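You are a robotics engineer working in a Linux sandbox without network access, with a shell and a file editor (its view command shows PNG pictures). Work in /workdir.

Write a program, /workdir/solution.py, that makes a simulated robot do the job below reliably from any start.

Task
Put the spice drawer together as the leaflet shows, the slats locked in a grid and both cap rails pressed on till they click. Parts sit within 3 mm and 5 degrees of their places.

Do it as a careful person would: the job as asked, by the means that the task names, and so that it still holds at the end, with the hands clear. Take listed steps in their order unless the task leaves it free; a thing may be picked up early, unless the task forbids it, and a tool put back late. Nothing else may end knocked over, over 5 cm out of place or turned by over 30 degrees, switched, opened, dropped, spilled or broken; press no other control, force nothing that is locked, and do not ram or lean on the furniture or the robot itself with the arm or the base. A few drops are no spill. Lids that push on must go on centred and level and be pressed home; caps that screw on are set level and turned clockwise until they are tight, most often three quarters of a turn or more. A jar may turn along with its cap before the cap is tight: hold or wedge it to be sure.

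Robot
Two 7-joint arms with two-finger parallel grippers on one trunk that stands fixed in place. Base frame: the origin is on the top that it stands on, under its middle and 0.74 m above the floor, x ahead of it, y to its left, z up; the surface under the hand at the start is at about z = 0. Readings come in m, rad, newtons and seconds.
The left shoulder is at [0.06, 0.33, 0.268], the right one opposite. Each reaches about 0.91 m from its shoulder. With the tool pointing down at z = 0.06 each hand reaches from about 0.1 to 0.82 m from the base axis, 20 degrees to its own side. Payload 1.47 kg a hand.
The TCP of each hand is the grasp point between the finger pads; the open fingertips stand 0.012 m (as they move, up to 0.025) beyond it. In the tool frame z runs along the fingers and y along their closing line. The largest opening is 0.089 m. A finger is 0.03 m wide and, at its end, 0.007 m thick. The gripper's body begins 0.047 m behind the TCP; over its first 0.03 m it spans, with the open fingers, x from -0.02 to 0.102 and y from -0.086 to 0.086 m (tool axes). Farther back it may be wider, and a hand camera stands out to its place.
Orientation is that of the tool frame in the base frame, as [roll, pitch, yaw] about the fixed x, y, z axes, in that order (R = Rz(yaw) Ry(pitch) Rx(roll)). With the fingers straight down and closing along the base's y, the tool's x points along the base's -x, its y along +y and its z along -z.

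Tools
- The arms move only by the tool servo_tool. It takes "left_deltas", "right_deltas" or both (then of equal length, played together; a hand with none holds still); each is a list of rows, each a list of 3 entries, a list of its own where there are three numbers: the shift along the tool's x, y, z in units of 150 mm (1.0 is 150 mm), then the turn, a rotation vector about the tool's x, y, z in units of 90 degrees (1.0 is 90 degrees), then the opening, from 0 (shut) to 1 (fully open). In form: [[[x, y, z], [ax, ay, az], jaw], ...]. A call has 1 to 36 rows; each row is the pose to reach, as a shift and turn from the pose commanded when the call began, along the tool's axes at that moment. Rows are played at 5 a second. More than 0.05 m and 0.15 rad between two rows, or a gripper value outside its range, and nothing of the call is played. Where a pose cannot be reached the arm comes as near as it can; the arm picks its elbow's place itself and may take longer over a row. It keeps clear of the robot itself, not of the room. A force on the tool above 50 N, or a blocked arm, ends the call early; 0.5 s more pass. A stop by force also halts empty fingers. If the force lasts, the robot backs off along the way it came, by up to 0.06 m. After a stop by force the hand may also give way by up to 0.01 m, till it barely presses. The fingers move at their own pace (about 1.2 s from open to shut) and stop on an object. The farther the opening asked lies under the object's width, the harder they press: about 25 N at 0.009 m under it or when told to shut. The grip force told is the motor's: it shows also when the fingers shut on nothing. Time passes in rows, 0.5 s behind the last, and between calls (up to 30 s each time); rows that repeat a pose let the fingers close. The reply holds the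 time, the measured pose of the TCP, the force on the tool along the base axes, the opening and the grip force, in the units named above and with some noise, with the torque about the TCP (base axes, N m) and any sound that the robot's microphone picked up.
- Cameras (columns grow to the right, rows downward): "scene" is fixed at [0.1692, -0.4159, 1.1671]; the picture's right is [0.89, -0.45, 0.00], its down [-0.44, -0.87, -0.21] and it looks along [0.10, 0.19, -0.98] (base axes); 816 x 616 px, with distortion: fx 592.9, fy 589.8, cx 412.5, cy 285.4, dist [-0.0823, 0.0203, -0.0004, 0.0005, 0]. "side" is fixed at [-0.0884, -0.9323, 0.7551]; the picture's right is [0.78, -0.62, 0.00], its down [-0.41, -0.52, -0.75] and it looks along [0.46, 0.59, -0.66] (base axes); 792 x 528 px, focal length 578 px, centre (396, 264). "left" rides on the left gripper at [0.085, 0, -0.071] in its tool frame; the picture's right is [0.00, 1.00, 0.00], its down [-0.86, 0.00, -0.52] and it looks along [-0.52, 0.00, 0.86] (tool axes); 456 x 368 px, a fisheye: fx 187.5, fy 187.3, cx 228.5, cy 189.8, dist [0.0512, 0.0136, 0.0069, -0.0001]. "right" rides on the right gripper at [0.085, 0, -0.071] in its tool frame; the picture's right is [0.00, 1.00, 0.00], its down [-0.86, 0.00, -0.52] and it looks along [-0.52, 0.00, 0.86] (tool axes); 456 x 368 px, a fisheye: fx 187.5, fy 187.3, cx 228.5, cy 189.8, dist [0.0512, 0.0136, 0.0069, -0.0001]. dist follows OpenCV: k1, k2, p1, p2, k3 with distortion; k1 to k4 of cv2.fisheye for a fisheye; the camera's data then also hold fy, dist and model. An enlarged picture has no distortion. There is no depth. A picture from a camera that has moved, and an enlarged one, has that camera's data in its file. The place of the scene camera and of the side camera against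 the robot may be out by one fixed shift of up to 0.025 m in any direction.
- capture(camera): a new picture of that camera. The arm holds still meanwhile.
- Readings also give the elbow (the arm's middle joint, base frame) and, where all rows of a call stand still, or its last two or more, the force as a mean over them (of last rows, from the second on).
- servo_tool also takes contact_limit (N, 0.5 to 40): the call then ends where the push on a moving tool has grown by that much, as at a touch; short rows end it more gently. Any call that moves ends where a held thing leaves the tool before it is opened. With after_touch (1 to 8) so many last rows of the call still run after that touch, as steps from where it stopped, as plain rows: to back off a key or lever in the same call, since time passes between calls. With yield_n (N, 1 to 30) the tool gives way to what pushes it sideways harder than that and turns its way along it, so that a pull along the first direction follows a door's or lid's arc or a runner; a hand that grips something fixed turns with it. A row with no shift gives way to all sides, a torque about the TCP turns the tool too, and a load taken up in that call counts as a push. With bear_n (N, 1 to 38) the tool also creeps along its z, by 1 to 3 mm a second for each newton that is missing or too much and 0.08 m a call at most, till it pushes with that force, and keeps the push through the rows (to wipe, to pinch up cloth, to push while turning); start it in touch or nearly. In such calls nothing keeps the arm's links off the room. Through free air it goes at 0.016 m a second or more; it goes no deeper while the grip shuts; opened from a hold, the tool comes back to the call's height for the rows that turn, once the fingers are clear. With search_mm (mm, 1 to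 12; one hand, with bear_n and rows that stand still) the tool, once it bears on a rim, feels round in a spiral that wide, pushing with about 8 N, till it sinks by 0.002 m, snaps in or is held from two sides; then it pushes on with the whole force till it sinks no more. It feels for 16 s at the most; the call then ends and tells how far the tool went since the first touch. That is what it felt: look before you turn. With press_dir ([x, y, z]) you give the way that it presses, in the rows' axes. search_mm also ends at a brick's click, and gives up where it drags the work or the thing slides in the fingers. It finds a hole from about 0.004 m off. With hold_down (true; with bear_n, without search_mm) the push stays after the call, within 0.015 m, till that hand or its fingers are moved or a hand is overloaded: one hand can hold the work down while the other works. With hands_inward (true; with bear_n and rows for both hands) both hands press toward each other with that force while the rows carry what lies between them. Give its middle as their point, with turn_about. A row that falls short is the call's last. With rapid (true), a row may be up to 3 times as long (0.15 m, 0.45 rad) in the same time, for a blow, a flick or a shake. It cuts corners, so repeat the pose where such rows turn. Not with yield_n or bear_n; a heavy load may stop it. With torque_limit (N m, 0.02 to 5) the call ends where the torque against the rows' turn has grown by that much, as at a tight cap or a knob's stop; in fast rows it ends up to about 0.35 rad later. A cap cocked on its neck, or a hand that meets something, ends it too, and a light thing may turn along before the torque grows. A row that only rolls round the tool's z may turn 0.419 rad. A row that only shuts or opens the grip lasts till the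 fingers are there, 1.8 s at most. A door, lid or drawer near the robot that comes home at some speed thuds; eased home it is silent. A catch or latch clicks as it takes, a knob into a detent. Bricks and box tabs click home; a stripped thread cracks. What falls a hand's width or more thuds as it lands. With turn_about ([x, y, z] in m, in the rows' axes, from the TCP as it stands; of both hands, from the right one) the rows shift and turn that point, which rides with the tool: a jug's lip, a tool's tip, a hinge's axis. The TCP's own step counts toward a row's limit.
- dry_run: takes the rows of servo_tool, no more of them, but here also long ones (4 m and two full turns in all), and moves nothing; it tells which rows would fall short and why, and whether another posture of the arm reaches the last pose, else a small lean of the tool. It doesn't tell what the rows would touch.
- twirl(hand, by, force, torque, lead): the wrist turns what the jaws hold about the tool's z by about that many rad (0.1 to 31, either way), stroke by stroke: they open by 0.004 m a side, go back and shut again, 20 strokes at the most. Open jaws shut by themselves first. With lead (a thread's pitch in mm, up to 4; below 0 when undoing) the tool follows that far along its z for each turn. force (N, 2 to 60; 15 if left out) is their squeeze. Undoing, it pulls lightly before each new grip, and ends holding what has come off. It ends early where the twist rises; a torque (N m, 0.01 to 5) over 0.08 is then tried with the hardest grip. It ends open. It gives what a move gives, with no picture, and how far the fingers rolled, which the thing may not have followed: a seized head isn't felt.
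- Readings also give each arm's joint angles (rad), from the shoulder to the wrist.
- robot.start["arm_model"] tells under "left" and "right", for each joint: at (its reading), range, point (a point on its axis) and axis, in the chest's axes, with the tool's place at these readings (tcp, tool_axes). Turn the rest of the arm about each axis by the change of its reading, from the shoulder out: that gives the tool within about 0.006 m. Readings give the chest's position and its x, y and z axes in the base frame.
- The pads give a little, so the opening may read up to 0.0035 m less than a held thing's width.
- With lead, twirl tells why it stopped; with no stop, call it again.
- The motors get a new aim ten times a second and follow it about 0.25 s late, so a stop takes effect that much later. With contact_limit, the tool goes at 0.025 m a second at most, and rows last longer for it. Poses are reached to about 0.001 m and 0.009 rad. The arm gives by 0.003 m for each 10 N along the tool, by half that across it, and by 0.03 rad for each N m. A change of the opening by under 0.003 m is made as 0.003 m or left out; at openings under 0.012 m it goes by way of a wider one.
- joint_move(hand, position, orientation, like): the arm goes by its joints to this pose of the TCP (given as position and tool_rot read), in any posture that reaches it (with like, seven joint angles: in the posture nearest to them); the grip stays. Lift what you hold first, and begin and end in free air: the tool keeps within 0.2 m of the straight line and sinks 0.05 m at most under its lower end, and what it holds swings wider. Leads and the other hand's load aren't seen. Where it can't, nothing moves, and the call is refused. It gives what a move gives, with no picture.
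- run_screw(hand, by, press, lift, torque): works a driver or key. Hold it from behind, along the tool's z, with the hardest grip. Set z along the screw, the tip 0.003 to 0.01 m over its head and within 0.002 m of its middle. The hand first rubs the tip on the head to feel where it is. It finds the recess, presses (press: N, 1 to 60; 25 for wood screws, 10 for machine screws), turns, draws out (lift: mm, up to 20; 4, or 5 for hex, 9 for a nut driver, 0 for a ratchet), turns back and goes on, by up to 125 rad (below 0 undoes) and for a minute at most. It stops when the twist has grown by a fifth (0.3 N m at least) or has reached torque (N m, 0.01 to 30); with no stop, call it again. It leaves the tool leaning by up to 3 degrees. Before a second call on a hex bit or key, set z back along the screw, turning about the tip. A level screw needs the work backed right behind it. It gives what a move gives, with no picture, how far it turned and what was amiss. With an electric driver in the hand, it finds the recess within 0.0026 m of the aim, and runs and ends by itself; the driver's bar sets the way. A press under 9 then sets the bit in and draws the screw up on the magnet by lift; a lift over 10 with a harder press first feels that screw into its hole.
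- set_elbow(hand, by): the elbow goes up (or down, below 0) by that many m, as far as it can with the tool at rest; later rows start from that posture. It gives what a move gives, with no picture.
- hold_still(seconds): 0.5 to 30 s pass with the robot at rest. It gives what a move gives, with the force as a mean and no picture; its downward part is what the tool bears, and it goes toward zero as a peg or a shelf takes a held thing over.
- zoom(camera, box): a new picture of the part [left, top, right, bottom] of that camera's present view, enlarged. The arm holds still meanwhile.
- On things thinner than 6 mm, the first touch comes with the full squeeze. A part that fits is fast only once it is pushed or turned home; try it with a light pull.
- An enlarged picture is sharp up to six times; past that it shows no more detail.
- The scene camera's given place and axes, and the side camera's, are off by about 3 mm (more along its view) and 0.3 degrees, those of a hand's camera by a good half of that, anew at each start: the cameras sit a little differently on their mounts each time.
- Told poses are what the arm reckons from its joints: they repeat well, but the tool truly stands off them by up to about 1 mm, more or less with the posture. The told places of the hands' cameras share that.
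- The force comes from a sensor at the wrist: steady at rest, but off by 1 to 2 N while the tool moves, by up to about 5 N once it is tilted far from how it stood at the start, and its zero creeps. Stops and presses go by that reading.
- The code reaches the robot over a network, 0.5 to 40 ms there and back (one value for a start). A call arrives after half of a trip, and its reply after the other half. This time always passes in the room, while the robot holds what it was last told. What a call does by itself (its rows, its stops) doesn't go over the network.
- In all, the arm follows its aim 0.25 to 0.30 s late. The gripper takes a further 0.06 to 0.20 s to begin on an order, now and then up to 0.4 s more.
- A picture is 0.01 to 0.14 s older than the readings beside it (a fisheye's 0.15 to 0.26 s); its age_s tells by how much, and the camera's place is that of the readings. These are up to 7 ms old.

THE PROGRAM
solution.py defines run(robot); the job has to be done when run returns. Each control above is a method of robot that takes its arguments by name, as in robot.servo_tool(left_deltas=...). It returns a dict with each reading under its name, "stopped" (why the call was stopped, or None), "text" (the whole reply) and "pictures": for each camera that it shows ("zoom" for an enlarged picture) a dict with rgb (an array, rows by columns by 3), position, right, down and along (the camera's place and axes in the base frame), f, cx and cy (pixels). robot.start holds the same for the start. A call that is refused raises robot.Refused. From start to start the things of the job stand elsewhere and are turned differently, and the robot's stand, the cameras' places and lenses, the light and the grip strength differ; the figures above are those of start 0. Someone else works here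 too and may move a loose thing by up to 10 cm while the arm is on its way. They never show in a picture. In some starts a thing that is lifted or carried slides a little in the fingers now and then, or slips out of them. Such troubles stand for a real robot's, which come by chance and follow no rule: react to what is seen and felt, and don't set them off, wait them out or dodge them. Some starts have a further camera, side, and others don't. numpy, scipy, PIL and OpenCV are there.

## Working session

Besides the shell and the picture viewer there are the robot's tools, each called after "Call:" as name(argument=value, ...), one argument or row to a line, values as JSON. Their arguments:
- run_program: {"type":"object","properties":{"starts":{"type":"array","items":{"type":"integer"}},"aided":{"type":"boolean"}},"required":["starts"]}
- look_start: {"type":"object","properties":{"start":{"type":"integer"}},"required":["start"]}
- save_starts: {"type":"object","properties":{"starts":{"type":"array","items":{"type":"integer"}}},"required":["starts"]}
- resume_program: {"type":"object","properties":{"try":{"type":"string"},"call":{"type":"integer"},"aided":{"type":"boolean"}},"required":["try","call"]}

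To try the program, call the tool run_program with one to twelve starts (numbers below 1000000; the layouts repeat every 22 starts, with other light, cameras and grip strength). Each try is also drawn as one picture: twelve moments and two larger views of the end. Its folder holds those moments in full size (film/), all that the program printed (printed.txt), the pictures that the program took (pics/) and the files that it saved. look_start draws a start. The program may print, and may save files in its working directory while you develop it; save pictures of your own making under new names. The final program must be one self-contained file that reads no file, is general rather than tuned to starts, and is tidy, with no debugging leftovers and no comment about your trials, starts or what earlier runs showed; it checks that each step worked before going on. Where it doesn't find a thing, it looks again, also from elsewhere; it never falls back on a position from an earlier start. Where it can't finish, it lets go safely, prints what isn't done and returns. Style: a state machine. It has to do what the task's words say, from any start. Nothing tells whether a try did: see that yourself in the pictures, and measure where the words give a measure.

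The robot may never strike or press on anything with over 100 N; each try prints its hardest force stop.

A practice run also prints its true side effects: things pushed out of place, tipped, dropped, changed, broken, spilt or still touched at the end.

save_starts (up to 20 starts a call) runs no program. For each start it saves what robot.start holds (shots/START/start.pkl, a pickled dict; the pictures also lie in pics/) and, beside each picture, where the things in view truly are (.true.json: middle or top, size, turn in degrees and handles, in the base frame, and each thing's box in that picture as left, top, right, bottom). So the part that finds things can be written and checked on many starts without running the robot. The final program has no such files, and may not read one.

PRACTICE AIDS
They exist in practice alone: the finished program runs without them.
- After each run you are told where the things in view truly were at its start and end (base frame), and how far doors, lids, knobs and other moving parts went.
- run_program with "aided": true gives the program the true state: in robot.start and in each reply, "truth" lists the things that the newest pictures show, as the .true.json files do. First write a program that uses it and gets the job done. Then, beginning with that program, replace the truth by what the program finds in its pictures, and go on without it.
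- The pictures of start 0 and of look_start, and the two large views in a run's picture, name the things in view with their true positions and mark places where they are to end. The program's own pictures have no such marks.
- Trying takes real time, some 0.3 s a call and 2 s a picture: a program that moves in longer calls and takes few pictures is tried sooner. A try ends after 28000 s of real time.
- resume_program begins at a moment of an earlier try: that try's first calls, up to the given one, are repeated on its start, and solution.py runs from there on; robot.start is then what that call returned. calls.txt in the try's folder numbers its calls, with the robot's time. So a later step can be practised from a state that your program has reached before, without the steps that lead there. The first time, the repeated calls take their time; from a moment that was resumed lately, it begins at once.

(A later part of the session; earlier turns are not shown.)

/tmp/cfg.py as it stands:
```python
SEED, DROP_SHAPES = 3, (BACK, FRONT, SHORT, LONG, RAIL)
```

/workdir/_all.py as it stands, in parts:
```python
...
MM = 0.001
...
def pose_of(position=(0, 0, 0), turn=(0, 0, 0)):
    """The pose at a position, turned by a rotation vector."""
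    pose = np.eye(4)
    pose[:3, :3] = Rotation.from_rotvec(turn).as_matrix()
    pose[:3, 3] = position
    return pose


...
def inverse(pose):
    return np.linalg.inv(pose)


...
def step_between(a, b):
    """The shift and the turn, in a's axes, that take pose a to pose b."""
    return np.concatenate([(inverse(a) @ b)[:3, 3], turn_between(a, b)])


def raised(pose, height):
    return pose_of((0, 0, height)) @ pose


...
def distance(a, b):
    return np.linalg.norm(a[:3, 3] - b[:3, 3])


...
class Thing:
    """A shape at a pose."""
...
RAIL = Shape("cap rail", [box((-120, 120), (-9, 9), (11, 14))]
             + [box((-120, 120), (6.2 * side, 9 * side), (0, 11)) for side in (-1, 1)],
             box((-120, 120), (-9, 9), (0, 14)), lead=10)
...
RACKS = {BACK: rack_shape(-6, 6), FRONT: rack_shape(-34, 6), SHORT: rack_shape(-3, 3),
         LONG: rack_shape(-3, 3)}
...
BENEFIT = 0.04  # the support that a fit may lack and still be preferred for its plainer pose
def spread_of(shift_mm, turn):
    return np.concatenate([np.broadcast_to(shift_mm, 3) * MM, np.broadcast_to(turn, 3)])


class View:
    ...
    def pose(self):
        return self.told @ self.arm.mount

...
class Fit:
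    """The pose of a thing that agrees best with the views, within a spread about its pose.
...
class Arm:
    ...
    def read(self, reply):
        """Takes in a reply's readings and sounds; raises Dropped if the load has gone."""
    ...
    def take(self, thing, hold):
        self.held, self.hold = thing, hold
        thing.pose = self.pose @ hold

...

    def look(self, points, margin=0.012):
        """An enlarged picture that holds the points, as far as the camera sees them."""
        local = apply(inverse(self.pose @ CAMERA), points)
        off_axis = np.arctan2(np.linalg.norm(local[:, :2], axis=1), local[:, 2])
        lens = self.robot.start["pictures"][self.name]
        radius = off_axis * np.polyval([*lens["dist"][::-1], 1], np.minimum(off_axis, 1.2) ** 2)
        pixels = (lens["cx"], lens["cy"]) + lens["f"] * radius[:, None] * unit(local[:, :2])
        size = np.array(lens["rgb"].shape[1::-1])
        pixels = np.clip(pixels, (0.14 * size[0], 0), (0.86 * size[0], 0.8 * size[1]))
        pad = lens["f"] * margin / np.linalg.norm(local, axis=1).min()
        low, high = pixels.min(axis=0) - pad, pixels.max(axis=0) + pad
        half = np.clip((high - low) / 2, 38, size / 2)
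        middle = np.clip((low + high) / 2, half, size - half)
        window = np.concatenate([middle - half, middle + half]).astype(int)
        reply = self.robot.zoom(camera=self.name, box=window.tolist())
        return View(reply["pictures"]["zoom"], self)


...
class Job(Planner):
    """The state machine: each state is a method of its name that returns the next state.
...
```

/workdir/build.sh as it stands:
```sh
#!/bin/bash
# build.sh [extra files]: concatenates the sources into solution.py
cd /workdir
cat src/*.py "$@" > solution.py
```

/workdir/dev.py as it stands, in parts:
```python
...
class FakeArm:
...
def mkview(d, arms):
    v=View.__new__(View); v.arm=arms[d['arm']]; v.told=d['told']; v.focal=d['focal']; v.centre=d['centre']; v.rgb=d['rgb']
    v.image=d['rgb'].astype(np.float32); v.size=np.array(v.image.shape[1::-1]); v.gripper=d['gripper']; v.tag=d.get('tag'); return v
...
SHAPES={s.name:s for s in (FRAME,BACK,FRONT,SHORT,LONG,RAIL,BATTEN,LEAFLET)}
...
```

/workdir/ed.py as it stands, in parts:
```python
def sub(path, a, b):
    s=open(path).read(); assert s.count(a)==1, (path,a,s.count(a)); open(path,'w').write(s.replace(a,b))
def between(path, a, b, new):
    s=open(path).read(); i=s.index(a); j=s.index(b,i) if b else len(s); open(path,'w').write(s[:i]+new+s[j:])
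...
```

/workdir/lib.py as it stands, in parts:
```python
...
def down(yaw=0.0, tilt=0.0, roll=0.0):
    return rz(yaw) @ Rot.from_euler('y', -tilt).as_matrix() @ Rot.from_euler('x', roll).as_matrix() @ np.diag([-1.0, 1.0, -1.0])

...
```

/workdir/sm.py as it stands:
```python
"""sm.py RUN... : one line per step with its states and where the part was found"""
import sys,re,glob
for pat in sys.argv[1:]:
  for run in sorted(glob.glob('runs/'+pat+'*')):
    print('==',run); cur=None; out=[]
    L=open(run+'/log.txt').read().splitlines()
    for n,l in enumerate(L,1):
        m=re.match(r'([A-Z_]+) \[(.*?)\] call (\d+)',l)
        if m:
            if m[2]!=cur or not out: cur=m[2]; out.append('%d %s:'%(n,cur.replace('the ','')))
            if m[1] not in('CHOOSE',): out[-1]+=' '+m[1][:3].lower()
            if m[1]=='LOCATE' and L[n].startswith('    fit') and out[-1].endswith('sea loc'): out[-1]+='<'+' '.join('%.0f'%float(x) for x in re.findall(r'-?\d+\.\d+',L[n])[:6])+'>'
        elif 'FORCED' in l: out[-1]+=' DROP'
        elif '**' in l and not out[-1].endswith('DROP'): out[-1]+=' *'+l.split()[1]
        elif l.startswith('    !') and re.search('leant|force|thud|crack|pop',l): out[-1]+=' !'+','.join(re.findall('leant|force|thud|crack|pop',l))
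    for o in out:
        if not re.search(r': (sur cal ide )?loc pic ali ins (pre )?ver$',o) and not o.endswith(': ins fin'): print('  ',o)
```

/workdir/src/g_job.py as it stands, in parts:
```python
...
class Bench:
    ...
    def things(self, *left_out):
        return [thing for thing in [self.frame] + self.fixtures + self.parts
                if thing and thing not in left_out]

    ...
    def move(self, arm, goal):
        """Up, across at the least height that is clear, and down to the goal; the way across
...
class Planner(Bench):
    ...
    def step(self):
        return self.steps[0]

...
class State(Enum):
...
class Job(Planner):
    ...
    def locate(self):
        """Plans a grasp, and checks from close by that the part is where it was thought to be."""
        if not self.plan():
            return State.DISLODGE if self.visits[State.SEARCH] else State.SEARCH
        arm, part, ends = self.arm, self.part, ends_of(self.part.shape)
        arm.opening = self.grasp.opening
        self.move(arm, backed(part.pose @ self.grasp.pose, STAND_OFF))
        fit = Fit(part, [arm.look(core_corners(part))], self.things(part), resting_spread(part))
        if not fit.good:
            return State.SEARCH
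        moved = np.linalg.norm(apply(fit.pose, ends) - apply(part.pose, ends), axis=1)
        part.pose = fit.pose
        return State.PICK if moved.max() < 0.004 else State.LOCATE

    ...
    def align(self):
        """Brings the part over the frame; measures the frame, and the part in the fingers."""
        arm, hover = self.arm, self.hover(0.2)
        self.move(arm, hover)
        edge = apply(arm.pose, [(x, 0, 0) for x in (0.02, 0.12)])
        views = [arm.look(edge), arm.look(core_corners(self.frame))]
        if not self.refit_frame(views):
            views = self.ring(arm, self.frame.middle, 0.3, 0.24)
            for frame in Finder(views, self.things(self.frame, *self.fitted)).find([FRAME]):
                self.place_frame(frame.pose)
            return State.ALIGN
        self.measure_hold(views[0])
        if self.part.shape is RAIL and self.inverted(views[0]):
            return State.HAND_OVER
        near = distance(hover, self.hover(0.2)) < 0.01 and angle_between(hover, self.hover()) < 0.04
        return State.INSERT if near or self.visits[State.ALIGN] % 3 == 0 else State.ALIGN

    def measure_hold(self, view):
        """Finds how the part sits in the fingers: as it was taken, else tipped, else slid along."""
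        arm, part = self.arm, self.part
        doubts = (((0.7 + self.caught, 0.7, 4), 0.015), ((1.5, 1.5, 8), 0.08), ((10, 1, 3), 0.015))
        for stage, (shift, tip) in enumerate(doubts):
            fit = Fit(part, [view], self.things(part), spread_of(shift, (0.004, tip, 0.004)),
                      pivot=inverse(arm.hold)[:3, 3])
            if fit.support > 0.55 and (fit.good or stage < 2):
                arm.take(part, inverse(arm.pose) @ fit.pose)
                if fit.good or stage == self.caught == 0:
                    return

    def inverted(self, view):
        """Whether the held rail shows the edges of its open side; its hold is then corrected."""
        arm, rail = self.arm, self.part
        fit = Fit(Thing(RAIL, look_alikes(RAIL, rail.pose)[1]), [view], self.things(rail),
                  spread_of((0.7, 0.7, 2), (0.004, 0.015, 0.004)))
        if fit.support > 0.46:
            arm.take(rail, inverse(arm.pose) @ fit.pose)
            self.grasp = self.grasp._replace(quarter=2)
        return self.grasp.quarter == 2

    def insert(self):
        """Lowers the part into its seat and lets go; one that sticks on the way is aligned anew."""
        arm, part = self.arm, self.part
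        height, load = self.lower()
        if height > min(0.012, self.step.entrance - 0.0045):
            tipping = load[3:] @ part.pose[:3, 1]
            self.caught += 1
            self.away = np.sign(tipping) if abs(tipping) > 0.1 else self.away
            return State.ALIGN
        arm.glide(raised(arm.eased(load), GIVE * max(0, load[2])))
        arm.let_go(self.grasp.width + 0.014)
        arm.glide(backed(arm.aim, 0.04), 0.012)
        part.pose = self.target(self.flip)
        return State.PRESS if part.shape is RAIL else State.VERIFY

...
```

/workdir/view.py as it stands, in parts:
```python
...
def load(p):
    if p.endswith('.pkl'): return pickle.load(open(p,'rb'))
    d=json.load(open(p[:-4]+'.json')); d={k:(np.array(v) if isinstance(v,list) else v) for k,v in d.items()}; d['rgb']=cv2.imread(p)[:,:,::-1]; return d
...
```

```bash
cd /workdir && df -h /workdir | tail -1; cat > t27.py <<'EOF'
from dev import *
A=pickle.load(open('aligns.pkl','rb'))
def scene(d):
    arm=FakeArm(d['arm']); arm.mount=d['mount']; v=mkview(d,{d['arm']:arm})
    T=[Thing(SHAPES.get(n) or next(r for r in RACKS.values() if np.allclose(r.boxes,b)),p) for n,p,b in d['things']]
    want=d['gripper'][0]@d['held'][1]
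    part=min((t for t in T if t.shape.name==d['held'][0]),key=lambda t:distance(t.pose,want))
    return v,part,[t for t in T if t is not part],inverse(d['held'][1])[:3,3]
if __name__=='__main__':
  res=[]
  for run,k,d in A:
    v,part,others,pivot=scene(d); fits={}
    def F(dz,shift,tip): return Fit(Thing(part.shape,raised(part.pose,dz*MM)),[v],others,spread_of(shift,(0.004,tip,0.004)),pivot=pivot)
    fits['0']=F(0,(0.7,0.7,4),0.015); fits['d']=F(-12,(0.7,0.7,4),0.015); fits['t']=F(0,(1.5,1.5,8),0.08); fits['a']=F(0,(10,1,3),0.015)
    pv=pose_of(pivot)
    res.append((run,k,part.shape.name,{n:(f.support,f.end_support,f.seen,step_between(part.pose@pv,f.pose@pv)*1000) for n,f in fits.items()}))
  pickle.dump(res,open('t27.pkl','wb'))
  for run,k,name,f in res:
    best=max(f,key=lambda n:f[n][0]-0.04*(n!='0')-0.04*(n in 'ta'))
    if best!='0' or f['0'][0]<0.57:
        print(run[5:],k,name,best,' | '.join('%s %.2f %.2f %d x%.1f z%.1f p%.0f'%(n,*f[n][:3],*f[n][3][[0,2,4]]) for n in f))
EOF
python t27.py
```

```text
/dev/vda        252G  8.4G   73G  11% /
024_start2 60 front t 0 0.53 0.30 192 x0.2 z-5.1 p13 | d 0.53 0.36 202 x0.3 z-5.8 p9 | t 0.62 0.40 192 x2.1 z-3.5 p62 | a 0.53 0.25 190 x2.5 z-4.5 p17
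026_start29 58 cap rail d 0 0.76 0.04 76 x0.0 z-2.7 p4 | d 0.83 0.08 82 x0.0 z-9.8 p-1 | t 0.83 0.88 72 x-2.5 z-1.2 p44 | a 0.83 0.96 74 x-3.8 z-2.6 p7
026_start29 60 cap rail t 0 0.71 0.06 78 x-0.1 z-1.2 p9 | d 0.77 0.09 84 x-0.1 z-8.8 p5 | t 0.84 0.20 80 x-0.6 z-6.6 p37 | a 0.77 0.99 76 x-4.0 z-1.0 p9
026_start30 45 short slat d 0 0.49 0.42 83 x0.0 z-7.9 p7 | d 0.74 0.63 101 x0.1 z-21.9 p-8 | t 0.70 0.52 98 x0.3 z-18.2 p-15 | a 0.51 0.52 81 x2.8 z-1.1 p1
026_start33 37 front t 0 0.52 0.18 190 x0.3 z-4.1 p12 | d 0.53 0.23 190 x-0.4 z-4.7 p15 | t 0.62 0.35 192 x0.5 z-2.8 p64 | a 0.50 0.19 191 x6.6 z-4.0 p13
026_start33 86 cap rail d 0 0.81 0.45 83 x0.8 z-0.9 p-11 | d 0.86 0.89 86 x-0.1 z-8.2 p6 | t 0.82 0.86 84 x1.0 z-0.2 p-15 | a 0.83 0.81 84 x2.2 z-0.6 p-2
026_start33 92 cap rail a 0 0.74 0.89 82 x-0.5 z-0.4 p-1 | d 0.74 0.03 86 x-0.0 z-8.5 p7 | t 0.84 0.87 86 x-1.8 z-5.6 p3 | a 0.84 0.91 83 x-2.1 z-4.9 p-7
026_start34 23 back panel a 0 0.66 0.27 80 x0.3 z-0.5 p-8 | d 0.65 0.24 83 x0.1 z-3.9 p6 | t 0.68 0.25 83 x-0.1 z-3.4 p10 | a 0.74 0.50 83 x2.9 z-2.2 p-1
026_start34 89 cap rail d 0 0.75 0.97 75 x-0.1 z0.6 p-2 | d 0.82 0.75 77 x-0.7 z-6.5 p14 | t 0.78 0.97 73 x-0.5 z2.3 p-22 | a 0.82 0.96 81 x-1.7 z-4.1 p-5
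028_start1 61 front 0 0 0.54 0.22 192 x-0.1 z-2.6 p15 | d 0.53 0.22 196 x-0.3 z-3.5 p10 | t 0.54 0.27 192 x-0.6 z-1.7 p29 | a 0.53 0.22 196 x-1.9 z-2.3 p14
028_start1 63 front t 0 0.32 0.16 198 x0.2 z-4.8 p-0 | d 0.32 0.24 221 x0.0 z-18.7 p7 | t 0.53 0.36 215 x1.2 z-3.4 p266 | a 0.33 0.30 194 x6.1 z-2.9 p3
028_start1 65 front t 0 0.32 0.16 196 x-0.2 z-6.5 p13 | d 0.31 0.17 199 x0.1 z-11.1 p-12 | t 0.55 0.42 222 x1.9 z-2.5 p292 | a 0.32 0.22 192 x6.6 z-3.8 p1
028_start1 67 front t 0 0.50 0.46 228 x-0.1 z-0.1 p18 | d 0.48 0.56 232 x0.0 z-5.7 p-8 | t 0.62 0.58 232 x3.5 z2.5 p75 | a 0.52 0.56 232 x1.2 z-3.0 p20
028_start1 69 front t 0 0.47 0.45 252 x0.0 z-5.3 p32 | d 0.46 0.50 256 x-0.6 z-11.3 p18 | t 0.63 0.55 252 x1.8 z-0.6 p103 | a 0.45 0.22 239 x6.5 z-2.5 p20
031_start1 24 short slat a 0 0.68 0.59 72 x-0.0 z0.5 p2 | d 0.70 0.53 93 x-0.0 z-9.3 p4 | t 0.75 0.59 93 x-0.7 z-8.5 p18 | a 0.76 0.66 83 x2.8 z-3.6 p-1
036_start25 58 cap rail d 0 0.80 0.02 75 x0.0 z-0.7 p2 | d 0.87 0.84 81 x-0.6 z-7.0 p0 | t 0.85 0.92 71 x-1.4 z0.8 p29 | a 0.86 0.95 75 x-2.3 z-0.6 p3
037_start13 151 cap rail d 0 0.72 0.90 74 x0.6 z-3.7 p1 | d 0.77 0.01 83 x-0.0 z-12.1 p-4 | t 0.75 0.97 62 x-0.1 z2.5 p24 | a 0.73 0.97 74 x1.0 z-3.7 p8
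037_start17 46 front t 0 0.52 0.32 199 x-0.5 z-6.1 p28 | d 0.50 0.24 214 x-0.4 z-11.3 p10 | t 0.70 0.41 197 x1.5 z-3.9 p96 | a 0.47 0.26 197 x6.6 z-5.2 p15
037_start17 141 cap rail d 0 0.88 0.99 77 x-0.2 z-0.1 p-5 | d 0.92 0.80 85 x-0.7 z-6.3 p9 | t 0.91 0.99 77 x-0.7 z0.7 p-20 | a 0.89 1.00 77 x-0.3 z-0.0 p-7
037_start3 54 front 0 0 0.55 0.26 185 x0.1 z-1.4 p17 | d 0.54 0.28 188 x0.3 z-2.1 p8 | t 0.57 0.33 185 x1.0 z-0.6 p26 | a 0.53 0.34 185 x-0.2 z-0.4 p-1
037_start3 236 cap rail d 0 0.71 0.81 70 x0.6 z-5.0 p-10 | d 0.76 0.79 84 x-0.5 z-12.1 p11 | t 0.72 0.89 70 x0.7 z-4.9 p-10 | a 0.69 0.97 72 x-4.6 z-4.2 p-5
037_start3 238 cap rail t 0 0.68 0.12 76 x-0.2 z-2.1 p11 | d 0.72 0.01 106 x0.0 z-23.2 p8 | t 0.77 0.83 81 x0.5 z-0.8 p72 | a 0.70 0.90 75 x-0.4 z3.1 p11
042_start37 23 back panel d 0 0.43 0.24 93 x-0.1 z-11.7 p-7 | d 0.70 0.38 100 x-0.2 z-20.0 p-2 | t 0.72 0.56 97 x-0.1 z-17.2 p-33 | a 0.46 0.32 76 x-4.7 z-0.3 p-1
042_start37 52 long slat d 0 0.60 0.48 64 x-0.2 z-5.7 p-2 | d 0.73 0.04 72 x0.0 z-14.2 p-1 | t 0.70 0.03 67 x-0.1 z-11.4 p-28 | a 0.60 0.49 60 x0.9 z-0.4 p-0
042_start37 54 long slat d 0 0.65 0.41 63 x-0.4 z-2.8 p2 | d 0.72 0.01 70 x0.0 z-12.1 p-1 | t 0.70 0.47 68 x-1.0 z-7.1 p14 | a 0.66 0.49 63 x-0.8 z-2.9 p-3
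042_start38 61 short slat d 0 0.62 0.41 74 x0.1 z-9.1 p-0 | d 0.72 0.66 78 x-0.3 z-13.2 p4 | t 0.72 0.64 78 x0.1 z-11.2 p41 | a 0.60 0.50 57 x-2.4 z-3.1 p4
042_start38 124 cap rail t 0 0.70 0.03 69 x-0.0 z-0.9 p-6 | d 0.72 0.99 81 x0.1 z-11.2 p1 | t 0.79 0.98 63 x1.2 z0.9 p-47 | a 0.75 0.99 65 x2.7 z-0.6 p-7
042_start40 71 cap rail d 0 0.78 0.23 76 x-0.1 z-1.8 p7 | d 0.88 0.97 81 x-0.3 z-8.4 p-1 | t 0.82 0.98 74 x-1.0 z-1.0 p26 | a 0.78 0.96 84 x11.6 z-6.2 p1
042_start42 63 cap rail t 0 0.76 0.25 68 x-0.1 z-0.5 p-4 | d 0.81 0.99 78 x0.1 z-12.5 p1 | t 0.87 0.97 62 x1.6 z1.1 p-40 | a 0.81 1.00 65 x2.7 z-0.6 p-6
042_start43 23 back panel d 0 0.51 0.22 86 x-0.3 z-13.4 p-16 | d 0.66 0.47 95 x0.0 z-17.0 p-8 | t 0.55 0.28 85 x-0.0 z-8.7 p-98 | a 0.47 0.35 73 x-3.2 z-0.2 p-0
042_start43 25 back panel d 0 0.46 0.20 85 x-0.0 z-12.4 p-12 | d 0.68 0.49 95 x-0.1 z-16.9 p-7 | t 0.54 0.37 83 x-0.3 z-7.4 p-109 | a 0.46 0.46 76 x-3.6 z0.4 p1
042_start43 27 back panel d 0 0.51 0.24 85 x-0.3 z-13.0 p-15 | d 0.67 0.49 95 x0.1 z-16.6 p-7 | t 0.69 0.50 94 x0.2 z-16.5 p-25 | a 0.50 0.39 77 x-3.6 z-3.3 p1
042_start43 29 back panel t 0 0.48 0.19 87 x0.0 z1.8 p6 | d 0.37 0.30 110 x-0.0 z-11.1 p9 | t 0.64 0.42 101 x1.7 z1.5 p116 | a 0.47 0.30 88 x1.6 z0.5 p8
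042_start43 33 back panel t 0 0.45 0.31 95 x-0.0 z1.9 p12 | d 0.34 0.26 114 x-0.0 z-12.3 p2 | t 0.63 0.41 113 x-0.5 z-2.9 p110 | a 0.53 0.49 99 x3.1 z2.7 p7
042_start43 70 cap rail d 0 0.85 0.98 74 x-0.1 z-1.5 p-1 | d 0.93 0.89 78 x-0.5 z-7.3 p11 | t 0.84 0.98 74 x-0.2 z-1.4 p-4 | a 0.86 0.98 74 x-0.1 z-1.4 p-3
```

```bash
cd /workdir && python - <<'EOF'
from ed import *
sub(A, '''    def look(self, points, margin=0.012):''', '''    def raise_elbow(self):
        """Brings the elbow as high as it goes, away from the trunk, with the tool at rest."""
        with suppress(self.robot.Refused):
            self.read(self.robot.set_elbow(hand=self.name, by=0.2))

    def look(self, points, margin=0.012):''')
sub(G, '''        self.move(arm, hover)
        edge =''', '''        self.move(arm, hover)
        arm.raise_elbow()
        edge =''')
between(G, '    def measure_hold(self, view):', '    def inverted(self, view):', '''    def measure_hold(self, view):
        """Finds how the part sits in the fingers: level, else tipped, else slid along; each time
        also as if it had slid far down."""
        arm, part = self.arm, self.part
        doubts = (((0.7 + self.caught, 0.7, 4), 0.015), ((1.5, 1.5, 8), 0.08), ((10, 1, 3), 0.015))
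        for stage, (shift, tip) in enumerate(doubts):
            fit, sunk = (Fit(Thing(part.shape, raised(part.pose, -slide)), [view], self.things(part),
                             spread_of(shift, (0.004, tip, 0.004)), pivot=inverse(arm.hold)[:3, 3])
                         for slide in (0, part.shape.high[2] / 4))
            fit = sunk if sunk.support > fit.support + 2 * BENEFIT else fit
            if fit.support > 0.55 and (fit.good or stage < 2):
                arm.take(part, inverse(arm.pose) @ fit.pose)
                if fit.good or stage == self.caught == 0:
                    return

''')
sub(G, "if height > min(0.012, self.step.entrance - 0.0045):", "if height > min(0.02, self.step.entrance - 0.0045):")
sub(G, '''        if not fit.good:
            return State.SEARCH
        moved''', '''        if not (fit.good or self.visits[State.SEARCH] and fit.support > 0.55):
            return State.SEARCH
        moved''')
EOF
cat ed.py; grep -n "def measure_hold" -A 20 src/g_job.py; awk 'length>100{print FILENAME": "FNR}' src/*.py; grep -n "def raised" -A3 src/a_geometry.py; grep -n "class Shape" -A 32 src/a_geometry.py
```

```text
def sub(path, a, b):
    s=open(path).read(); assert s.count(a)==1, (path,a,s.count(a)); open(path,'w').write(s.replace(a,b))
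def between(path, a, b, new):
    s=open(path).read(); i=s.index(a); j=s.index(b,i) if b else len(s); open(path,'w').write(s[:i]+new+s[j:])
G='src/g_job.py'; A='src/e_arm.py'; D='src/d_search.py'; V='src/c_vision.py'; GEO='src/a_geometry.py'; SH='src/b_shapes.py'; GR='src/f_grasps.py'
672:    def measure_hold(self, view):
673-        """Finds how the part sits in the fingers: level, else tipped, else slid along; each time
674-        also as if it had slid far down."""
675-        arm, part = self.arm, self.part
676-        doubts = (((0.7 + self.caught, 0.7, 4), 0.015), ((1.5, 1.5, 8), 0.08), ((10, 1, 3), 0.015))
677-        for stage, (shift, tip) in enumerate(doubts):
678-            fit, sunk = (Fit(Thing(part.shape, raised(part.pose, -slide)), [view], self.things(part),
679-                             spread_of(shift, (0.004, tip, 0.004)), pivot=inverse(arm.hold)[:3, 3])
680-                         for slide in (0, part.shape.high[2] / 4))
681-            fit = sunk if sunk.support > fit.support + 2 * BENEFIT else fit
682-            if fit.support > 0.55 and (fit.good or stage < 2):
683-                arm.take(part, inverse(arm.pose) @ fit.pose)
684-                if fit.good or stage == self.caught == 0:
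685-                    return
686-
687-    def inverted(self, view):
688-        """Whether the held rail shows the edges of its open side; its hold is then corrected."""
689-        arm, rail = self.arm, self.part
690-        fit = Fit(Thing(RAIL, look_alikes(RAIL, rail.pose)[1]), [view], self.things(rail),
691-                  spread_of((0.7, 0.7, 2), (0.004, 0.015, 0.004)))
692-        if fit.support > 0.46:
src/g_job.py: 678
54:def raised(pose, height):
55-    return pose_of((0, 0, height)) @ pose
56-
57-
153:class Shape:
154-    """A rigid shape made of boxes, with points along its edges.
155-
156-    x runs along its length, z up from its foot. core is the box whose long edges anchor a
157-    search; bulk holds boxes that take room but show no useful edges. It is gripped by its core
158-    or its other handles: from its top best lead mm from the middle, from other sides best aside
159-    mm from it, which leaves room for a second hand. roll is its lean when it stands.
160-    """
161-
162-    def __init__(self, name, boxes, core, bulk=(), spacing=4, roll=0.0, lead=0, aside=70,
163-                 handles=()):
164-        self.name, self.core, self.roll = name, core, roll
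165-        self.lead, self.aside, self.handles = lead * MM, aside * MM, [core, *handles]
166-        self.body, self.boxes = np.array(boxes), np.array([*boxes, *bulk])
167-        self.low, self.high = self.boxes[:, 0].min(axis=0), self.boxes[:, 1].max(axis=0)
168-        self.middle = (self.low + self.high) / 2
169-        self.sided = bool(abs(self.boxes[:, :, 1].sum()) > MM)
170-        self.corners = np.array([corner for low, high in self.boxes
171-                                 for corner in itertools.product(*zip(low, high))])
172-        found = [self._edge(low, high, axis, sides, spacing * MM)
173-                 for low, high in boxes for axis in range(3)
174-                 for sides in itertools.product((-1, 1), repeat=2)]
175-        self.points, self.tangents, self.outward, self.convex = map(np.concatenate, zip(*found))
176-
177-    def levels(self, pose):
178-        """The heights of its lowest and its highest point at a pose."""
179-        heights = apply(pose, self.corners)[:, 2]
180-        return heights.min(), heights.max()
181-
182-    def _edge(self, low, high, axis, sides, spacing):
183-        """Points on one edge of a box, where the shape as a whole has a corner."""
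184-        length = high[axis] - low[axis]
185-        count = max(2, round(length / spacing)) if length > 3.5 * MM else 0
```

```bash
cd /workdir && python - <<'EOF'
from ed import *
between(G, '    def measure_hold(self, view):', '    def inverted(self, view):', '''    def measure_hold(self, view):
        """Finds how the part sits in the fingers: level, else tipped, else slid along. One that is
        held deeper than a rail may also have slid far down."""
        arm, part, others = self.arm, self.part, self.things(self.part)
        slides = (0,) if part.shape is RAIL else (0, 0.012)
        doubts = (((0.7 + self.caught, 0.7, 4), 0.015), ((1.5, 1.5, 8), 0.08), ((10, 1, 3), 0.015))
        for stage, (shift, tip) in enumerate(doubts):
            fits = [Fit(Thing(part.shape, raised(part.pose, -slide)), [view], others,
                        spread_of(shift, (0.004, tip, 0.004)), pivot=inverse(arm.hold)[:3, 3])
                    for slide in slides]
            fit = fits[-1] if fits[-1].support > fits[0].support + 2 * BENEFIT else fits[0]
            if fit.support > 0.55 and (fit.good or stage < 2):
                arm.take(part, inverse(arm.pose) @ fit.pose)
                if fit.good or stage == self.caught == 0:
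                    return

''')
EOF
awk 'length>100{print FILENAME": "FNR}' src/*.py
cat > t28.py <<'EOF'
from t27 import *
class FA:
    def take(s,t,h): s.hold=h; t.pose=s.pose@h
class J:
    measure_hold=Job.measure_hold
    def things(s,p): return s.others
for run,k,d in A:
    v,part,others,pivot=scene(d); j=J(); j.part=part; j.others=others; j.caught=0; j.arm=FA(); j.arm.pose=d['gripper'][0]; j.arm.hold=inverse(j.arm.pose)@part.pose
    before=part.pose.copy(); pv=pose_of(pivot); j.measure_hold(v); s=step_between(before@pv,part.pose@pv)*1000
    if abs(s[2])>7.5 or abs(s[4])>30 or abs(s[0])>2: print(run[5:],k,part.shape.name,np.round(s,1))
EOF
python t28.py
```

```text
024_start2 60 front [ 2.1  0.1 -3.5 -3.5 61.7 -0.1]
026_start30 45 short slat [  0.1   0.4 -21.9   0.1  -7.7   0.3]
026_start33 37 front [ 0.5 -0.1 -2.8 -3.  64.3 -0.7]
026_start34 28 front [  0.2   0.3 -10.   -4.8  -3.4   1.2]
028_start1 65 front [  1.9   0.3  -2.5  -1.1 291.9  -1.6]
028_start1 67 front [ 3.5  0.4  2.5 -4.4 74.7 -0.9]
028_start1 69 front [  1.8   0.1  -0.6  -2.7 103.2  -0.5]
037_start17 46 front [ 1.5 -0.  -3.9 -2.9 95.9  0.9]
042_start37 23 back panel [ -0.2   0.8 -20.   -0.1  -2.4   1.2]
042_start37 52 long slat [  0.   -0.3 -14.2  -0.1  -1.1  -1. ]
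042_start38 61 short slat [ -0.3  -0.5 -13.2  -0.    3.6   0.5]
042_start43 23 back panel [  0.    0.2 -17.   -0.   -7.5   1.5]
042_start43 25 back panel [ -0.1   0.3 -16.9  -0.   -7.3   1. ]
042_start43 27 back panel [  0.1   0.4 -16.6  -0.   -7.2   1.3]
042_start43 29 back panel [  1.7  -0.2   1.5  -0.1 115.6  -0.6]
042_start43 33 back panel [ -0.5  -0.4  -2.9  -0.1 110.5   1.7]
```

```bash
cd /workdir && cat tail_drop.py; echo "SEED, DROP_SHAPES = 11, (BACK, FRONT, SHORT, LONG, RAIL)" > /tmp/cfg.py; ./build.sh tail_dev.py tail_drop.py /tmp/cfg.py; python -c "import ast;ast.parse(open('solution.py').read())"; for r in runs/0[23]*_start* runs/042*; do grep -l "\*\* Dropped" $r/log.txt 2>/dev/null; done | wc -l
```

```text
# ================= forced drops (development only)
_move = Bench.move
_DROPPED = set()
def _move2(self, arm, goal):
    if not (_CTX['state'] == 'align' and arm.held and self.step.name not in _DROPPED and self.step.shape in DROP_SHAPES):
        return _move(self, arm, goal)
    _DROPPED.add(self.step.name)
    rng = _CTX.setdefault('rng', np.random.default_rng(SEED + int(arm.robot.start['pictures']['left']['rgb'].sum())))
    def go(path):
        del arm.go
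        cut = int(rng.integers(1, (len(path) if rng.random() < 0.5 else min(7, len(path))) + 1))
        arm.go(path[:cut]); _log('    FORCED DROP', cut, len(path), _show(arm.held.pose))
        arm.held, arm.opening = None, arm.width + 0.012
        arm.play(path[cut:cut + 3] + [path[min(cut + 2, len(path) - 1)]] * 4)
        raise Dropped
    arm.go = go
    _move(self, arm, goal)
Bench.move = _move2
32
```

Call:
run_program(
  starts=[45,46,47,48,49,50],
)

```text
start 45: the program ran to its end; ended at 1789 s after 891 calls; force stops 0; side effects: none; picture: runs/046_start45/film.png
truly, at the start (base frame, m): drawer back panel middle [0.33, 0.025, 0.04], turned -180.0 degrees; spice drawer front middle [0.33, -0.499, 0.055], turned 0.0 degrees; short divider slat middle [0.33, 0.078, 0.032], turned 0.0 degrees; short divider slat middle [0.33, 0.126, 0.032], turned 0.0 degrees; short divider slat middle [0.33, 0.174, 0.032], turned 0.0 degrees; long divider slat middle [0.33, -0.385, 0.032], turned 0.0 degrees; long divider slat middle [0.33, -0.433, 0.032], turned 0.0 degrees; cap rail middle [0.319, 0.259, 0.007], turned -79.0 degrees; cap rail middle [0.362, -0.668, 0.007], turned -79.0 degrees; drawer leaflet middle [0.579, -0.139, 0.133], turned -90.0 degrees; drawer frame middle [0.315, -0.18, 0.046], turned -90.0 degrees
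truly, at the end (base frame, m): drawer back panel middle [0.419, -0.181, 0.043], turned 90.0 degrees; spice drawer front middle [0.188, -0.181, 0.058], turned -90.0 degrees; short divider slat middle [0.315, -0.247, 0.035], turned 0.0 degrees; short divider slat middle [0.315, -0.18, 0.035], turned 0.0 degrees; short divider slat middle [0.315, -0.113, 0.035], turned 0.0 degrees; long divider slat middle [0.348, -0.18, 0.035], turned 90.0 degrees; long divider slat middle [0.281, -0.181, 0.035], turned -90.0 degrees; cap rail middle [0.315, -0.042, 0.086], turned 90.0 degrees; cap rail middle [0.315, -0.318, 0.086], turned -90.0 degrees
The drawer is assembled.
extra {'locate': 13, 'pick': 12, 'align': 11, 'DROPPED': 10, 'search': 11, 'restage': 1, 'insert': 1, 'hand_over': 5} t=1789 cpu=250

start 46: the program ran to its end; ended at 1127 s after 504 calls; force stops 0; side effects: none; picture: runs/046_start46/film.png
truly, at the start (base frame, m): drawer back panel middle [0.33, 0.025, 0.04], turned 180.0 degrees; spice drawer front middle [0.33, -0.499, 0.055], turned 0.0 degrees; short divider slat middle [0.33, 0.078, 0.032], turned 0.0 degrees; short divider slat middle [0.33, 0.126, 0.032], turned 0.0 degrees; short divider slat middle [0.33, 0.174, 0.032], turned 0.0 degrees; long divider slat middle [0.33, -0.385, 0.032], turned 0.0 degrees; long divider slat middle [0.33, -0.433, 0.032], turned 0.0 degrees; cap rail middle [0.262, 0.3, 0.007], turned -105.0 degrees; cap rail middle [0.255, -0.632, 0.007], turned -112.0 degrees; drawer leaflet middle [0.585, -0.238, 0.133], turned -91.0 degrees; drawer frame middle [0.315, -0.18, 0.046], turned -90.0 degrees
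truly, at the end (base frame, m): drawer back panel middle [0.42, -0.181, 0.043], turned 90.0 degrees; spice drawer front middle [0.594, 0.21, 0.05], turned -88.0 degrees; short divider slat middle [0.33, 0.079, 0.032], turned 0.0 degrees; short divider slat middle [0.33, 0.126, 0.032], turned 0.0 degrees; short divider slat middle [0.33, 0.174, 0.032], turned 0.0 degrees; long divider slat middle [0.33, -0.385, 0.032], turned 0.0 degrees; long divider slat middle [0.33, -0.431, 0.032], turned 0.0 degrees; cap rail middle [0.262, 0.3, 0.007], turned -105.0 degrees; cap rail middle [0.255, -0.632, 0.007], turned -112.0 degrees
Not done: the front, the right short slat, the middle short slat, the left short slat, the far long slat, the near long slat, the right cap rail, the left cap rail
extra {'choose': -8, 'locate': 7, 'pick': 4, 'align': -5, 'DROPPED': 5, 'search': 7, 'restage': 10, 'insert': -8, 'verify': -8, 'dislodge': 1, 'hand_over': 8, 'BLOCKED': 3, 'recover': 3} t=1127 cpu=196

start 47: the program ran to its end; ended at 1557 s after 827 calls; force stops 0; side effects: none; picture: runs/046_start47/film.png
truly, at the start (base frame, m): drawer back panel middle [0.33, 0.025, 0.04], turned -180.0 degrees; spice drawer front middle [0.404, -0.672, 0.05], turned 0.0 degrees; short divider slat middle [0.33, 0.078, 0.032], turned 0.0 degrees; short divider slat middle [0.33, 0.126, 0.032], turned 0.0 degrees; short divider slat middle [0.33, 0.174, 0.032], turned 0.0 degrees; long divider slat middle [0.33, -0.385, 0.032], turned 0.0 degrees; long divider slat middle [0.33, -0.433, 0.032], turned 0.0 degrees; cap rail middle [0.232, 0.268, 0.007], turned -88.0 degrees; cap rail middle [0.437, -0.561, 0.007], turned -94.0 degrees; drawer leaflet middle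 [0.608, -0.163, 0.133], turned -89.0 degrees; drawer frame middle [0.315, -0.18, 0.046], turned -90.0 degrees
truly, at the end (base frame, m): drawer back panel middle [0.42, -0.181, 0.043], turned 90.0 degrees; spice drawer front middle [0.189, -0.181, 0.058], turned -90.0 degrees; short divider slat middle [0.315, -0.247, 0.035], turned 0.0 degrees; short divider slat middle [0.315, -0.18, 0.035], turned 0.0 degrees; short divider slat middle [0.315, -0.113, 0.035], turned 0.0 degrees; long divider slat middle [0.349, -0.181, 0.035], turned 90.0 degrees; long divider slat middle [0.282, -0.18, 0.035], turned 90.0 degrees; cap rail middle [0.315, -0.042, 0.086], turned -90.0 degrees; cap rail middle [0.315, -0.318, 0.086], turned -90.0 degrees
solution.py:602: RuntimeWarning: overflow encountered in multiply
  layer[:] = np.minimum(4 * cv2.distanceTransform(layer, cv2.DIST_L2, 3), 255)
The drawer is assembled.
extra {'locate': 10, 'pick': 9, 'align': 17, 'DROPPED': 9, 'search': 10, 'hand_over': 3, 'insert': 8} t=1558 cpu=186

start 48: the program ran to its end; ended at 1769 s after 892 calls; force stops 0; side effects: none; picture: runs/046_start48/film.png
truly, at the start (base frame, m): drawer back panel middle [0.33, 0.025, 0.04], turned -180.0 degrees; spice drawer front middle [0.33, -0.499, 0.055], turned 0.0 degrees; short divider slat middle [0.33, 0.078, 0.032], turned 0.0 degrees; short divider slat middle [0.33, 0.126, 0.032], turned 0.0 degrees; short divider slat middle [0.33, 0.174, 0.032], turned 0.0 degrees; long divider slat middle [0.33, -0.385, 0.032], turned 0.0 degrees; long divider slat middle [0.33, -0.433, 0.032], turned 0.0 degrees; cap rail middle [0.291, 0.315, 0.007], turned 123.0 degrees; cap rail middle [0.414, -0.619, 0.007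], turned 93.0 degrees; drawer leaflet middle [0.59, -0.154, 0.133], turned -93.0 degrees; drawer frame middle [0.315, -0.18, 0.046], turned -90.0 degrees
truly, at the end (base frame, m): drawer back panel middle [0.419, -0.181, 0.043], turned 90.0 degrees; spice drawer front middle [0.188, -0.182, 0.058], turned -90.0 degrees; short divider slat middle [0.315, -0.248, 0.035], turned 0.0 degrees; short divider slat middle [0.315, -0.181, 0.035], turned 0.0 degrees; short divider slat middle [0.315, -0.114, 0.035], turned 0.0 degrees; long divider slat middle [0.349, -0.18, 0.035], turned 90.0 degrees; long divider slat middle [0.281, -0.181, 0.035], turned 90.0 degrees; cap rail middle [0.315, -0.042, 0.086], turned 90.0 degrees; cap rail middle [0.315, -0.318, 0.086], turned 90.0 degrees
The drawer is assembled.
extra {'locate': 13, 'pick': 10, 'align': 10, 'DROPPED': 9, 'search': 12, 'dislodge': 1, 'hand_over': 7, 'restage': 1} t=1769 cpu=227

start 49: the program ran to its end; ended at 771 s after 368 calls; force stops 0; side effects: none; picture: runs/046_start49/film.png
truly, at the start (base frame, m): drawer back panel middle [0.33, 0.025, 0.04], turned -180.0 degrees; spice drawer front middle [0.33, -0.499, 0.055], turned 0.0 degrees; short divider slat middle [0.33, 0.078, 0.032], turned 0.0 degrees; short divider slat middle [0.33, 0.126, 0.032], turned 0.0 degrees; short divider slat middle [0.33, 0.174, 0.032], turned 0.0 degrees; long divider slat middle [0.33, -0.385, 0.032], turned 0.0 degrees; long divider slat middle [0.33, -0.433, 0.032], turned 0.0 degrees; cap rail middle [0.329, 0.277, 0.007], turned 110.0 degrees; cap rail middle [0.31, -0.653, 0.007], turned 60.0 degrees; drawer frame middle [0.315, -0.18, 0.046], turned -90.0 degrees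; drawer leaflet middle [0.592, -0.202, 0.133], turned -87.0 degrees
truly, at the end (base frame, m): drawer back panel middle [0.42, -0.181, 0.043], turned 90.0 degrees; spice drawer front middle [0.558, 0.148, 0.05], turned 136.0 degrees; short divider slat middle [0.33, 0.078, 0.032], turned 0.0 degrees; short divider slat middle [0.33, 0.126, 0.032], turned 0.0 degrees; short divider slat middle [0.33, 0.174, 0.032], turned 0.0 degrees; long divider slat middle [0.33, -0.385, 0.032], turned 0.0 degrees; long divider slat middle [0.33, -0.433, 0.032], turned 0.0 degrees; cap rail middle [0.329, 0.277, 0.007], turned 110.0 degrees; cap rail middle [0.31, -0.653, 0.007], turned 60.0 degrees
Not done: the front, the right short slat, the middle short slat, the left short slat, the far long slat, the near long slat, the right cap rail, the left cap rail
extra {'choose': -8, 'locate': 5, 'pick': 5, 'align': -6, 'DROPPED': 3, 'search': 3, 'hand_over': 2, 'insert': -8, 'verify': -8, 'BLOCKED': 1, 'recover': 1, 'restage': 10} t=771 cpu=109

start 50: the program ran to its end; ended at 1958 s after 945 calls; force stops 0; side effects: none; picture: runs/046_start50/film.png
truly, at the start (base frame, m): drawer back panel middle [0.33, 0.025, 0.04], turned 180.0 degrees; spice drawer front middle [0.33, -0.499, 0.055], turned 0.0 degrees; short divider slat middle [0.33, 0.078, 0.032], turned 0.0 degrees; short divider slat middle [0.33, 0.126, 0.032], turned 0.0 degrees; short divider slat middle [0.33, 0.174, 0.032], turned 0.0 degrees; long divider slat middle [0.33, -0.385, 0.032], turned 0.0 degrees; long divider slat middle [0.33, -0.433, 0.032], turned 0.0 degrees; cap rail middle [0.383, 0.297, 0.007], turned 116.0 degrees; cap rail middle [0.316, -0.663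, 0.007], turned -70.0 degrees; drawer frame middle [0.315, -0.18, 0.046], turned -90.0 degrees; drawer leaflet middle [0.605, -0.186, 0.133], turned -87.0 degrees
truly, at the end (base frame, m): drawer back panel middle [0.419, -0.181, 0.043], turned 90.0 degrees; spice drawer front middle [0.188, -0.181, 0.058], turned -90.0 degrees; short divider slat middle [0.315, -0.248, 0.035], turned 0.0 degrees; short divider slat middle [0.315, -0.181, 0.035], turned 0.0 degrees; short divider slat middle [0.315, -0.114, 0.035], turned 0.0 degrees; long divider slat middle [0.348, -0.181, 0.035], turned 90.0 degrees; long divider slat middle [0.281, -0.181, 0.035], turned 90.0 degrees; cap rail middle [0.315, -0.319, 0.086], turned 90.0 degrees; cap rail middle [0.315, -0.043, 0.086], turned 90.0 degrees
The drawer is assembled.
extra {'locate': 14, 'pick': 11, 'align': 11, 'DROPPED': 11, 'search': 11, 'hand_over': 9, 'dislodge': 1, 'restage': 1} t=1958 cpu=226
```

```bash
cd /workdir; python sm.py 046 | cut -c1-420
```

```text
== runs/046_start45
   1 back panel: sur cal ide loc pic ali DROP sea loc<328 23 24 51 0 -180> pic res loc pic ali ins ali ins ver
   257 front: loc pic ali DROP sea loc<294 -450 88 114 1 -7> pic han ali ins ver
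   317 right short slat: loc pic ali DROP sea loc<327 78 6 0 -0 -0> pic ali ins ver
   365 middle short slat: loc pic ali DROP sea loc<341 70 26 -90 -0 -0> pic han ali ins ver
   417 left short slat: loc pic ali DROP !thud *Dropped sea loc<351 126 6 -0 0 180> pic ali ins ver
   466 far long slat: loc pic *Dropped sea loc<332 -386 5 -0 0 180> pic ali DROP sea loc<339 -386 6 -0 0 -180> pic ali ins ver
   600 near long slat: loc loc pic ali *Dropped sea loc<331 -448 25 -106 -3 172> pic han ali ins ver
   653 right cap rail: loc pic ali DROP sea loc<364 -669 0 0 0 12> pic ali ins pre ver
   697 left cap rail: loc pic ali DROP sea loc<372 37 26 -23 -0 7> pic sea loc<370 40 28 0 -0 7> pic ali han han ali ins pre ver
== runs/046_start46
   1 back panel: sur cal ide loc pic ali DROP sea loc<331 21 24 51 -0 180> pic res loc pic ali *Dropped sea loc<401 -152 53 -0 -20 92> pic ali ins ver
   128 front: loc pic ali DROP sea loc dis sea loc<302 -442 50 90 0 2> pic han *Dropped sea loc<180 -467 35 73 -1 2> pic han *Dropped sea loc<208 -492 40 78 -2 19> loc pic han han res *Blocked rec han han res *Blocked rec han han res *Blocked rec res loc sea loc<700 212 31 69 -0 -89> pic res loc pic res loc pic res loc pic res loc pic res fin
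== runs/046_start47
   1 back panel: sur cal ide loc pic ali DROP sea loc<315 -11 29 90 0 178> pic han ali ins ver
   89 front: loc pic ali DROP sea loc<326 -265 58 -90 -20 -24> pic han ali ins ver
   149 right short slat: loc pic ali DROP !thud *Dropped sea loc<288 43 26 -90 -0 -18> pic han ali ins ver
   203 middle short slat: loc pic ali DROP sea loc<332 126 5 0 0 0> pic ali ins ver
   250 left short slat: loc pic ali DROP sea loc<327 175 5 0 -0 0> pic ali ins ver
   297 far long slat: loc pic ali !thud *Dropped sea loc<347 -385 5 -0 0 -180> pic ali ins ver
   382 near long slat: loc pic ali DROP sea loc<332 -433 5 -0 -0 -180> pic ali ins ver
   428 right cap rail: loc sea loc<500 -570 0 0 0 -4> pic ali DROP sea loc<501 -574 -0 0 -0 -4> pic ali ins pre ver
   486 left cap rail: loc pic ali DROP sea loc<257 308 0 0 0 2> pic ali ins ali ins ali ins ali ins ali ins ali ins ali ins ali ins ali ins pre ver
== runs/046_start48
   1 back panel: sur cal ide loc pic ali DROP sea loc dis sea loc<270 32 22 -62 0 180> pic han ali ins ver
   137 front: loc pic ali DROP sea loc<326 -507 52 90 -0 0> pic han ali ali ins ver
   206 right short slat: loc pic ali DROP !thud *Dropped sea loc<329 53 25 -90 -0 180> pic han res loc sea loc<553 226 2 -90 0 -134> pic han ali ins ver
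   284 middle short slat: loc pic ali DROP sea loc<347 -65 51 90 -24 -2> pic han ali ins ver
   337 left short slat: loc pic ali DROP sea loc<331 189 25 -90 0 175> pic han ali ins ver
   388 far long slat: loc pic ali DROP sea loc<349 -221 77 -0 8 72> pic ali ins ver
   437 near long slat: loc sea loc<330 -433 6 -0 0 0> pic ali DROP sea loc<308 -192 75 -90 7 80> pic han ali ins ver
   499 right cap rail: loc pic ali DROP sea loc<412 -618 2 0 1 4> pic ali ins pre ver
   543 left cap rail: loc pic ali DROP !thud *Dropped sea loc<303 301 1 0 0 31> pic ali ins pre ver
== runs/046_start49
   1 back panel: sur cal ide loc pic ali DROP sea loc<296 -9 28 90 0 179> pic han ali ins ver
   112 front: loc pic ali DROP sea loc<389 -185 70 -96 21 152> pic han !thud *Blocked rec *Dropped sea loc<370 25 20 -8 0 -180> pic res loc pic res loc pic res loc pic res loc pic res loc pic res loc pic res loc pic res loc pic res loc pic res fin
== runs/046_start50
   1 back panel: sur cal ide loc pic ali DROP sea loc<329 32 23 -62 0 180> pic han ali ins ver
   91 front: loc pic ali DROP sea loc<349 -488 46 84 -5 -10> pic han ali ins ver
   154 right short slat: loc pic ali DROP !thud *Dropped sea loc<343 8 25 -90 -0 -0> pic han ali ins ver
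   208 middle short slat: loc pic ali DROP sea loc<329 126 6 -0 0 -180> pic ali !thud *Dropped sea loc<350 21 6 -24 -0 0> pic ali ins ver
   277 left short slat: loc pic ali DROP !thud *Dropped sea loc<333 174 6 -0 0 180> pic ali ins ver
   325 far long slat: loc pic ali DROP sea loc<333 -385 5 -0 0 180> pic ali ins ver
   373 near long slat: loc loc pic ali DROP sea loc<331 -272 81 90 -8 -128> pic han ali ins ver
   426 right cap rail: loc pic ali DROP !thud *Dropped sea loc dis loc pic ali ins pre ver
   476 left cap rail: loc pic han han res *Dropped sea !thud loc loc pic ali DROP !thud *Dropped sea loc<349 127 32 90 0 116> pic han ali han han ali ins pre ver
```

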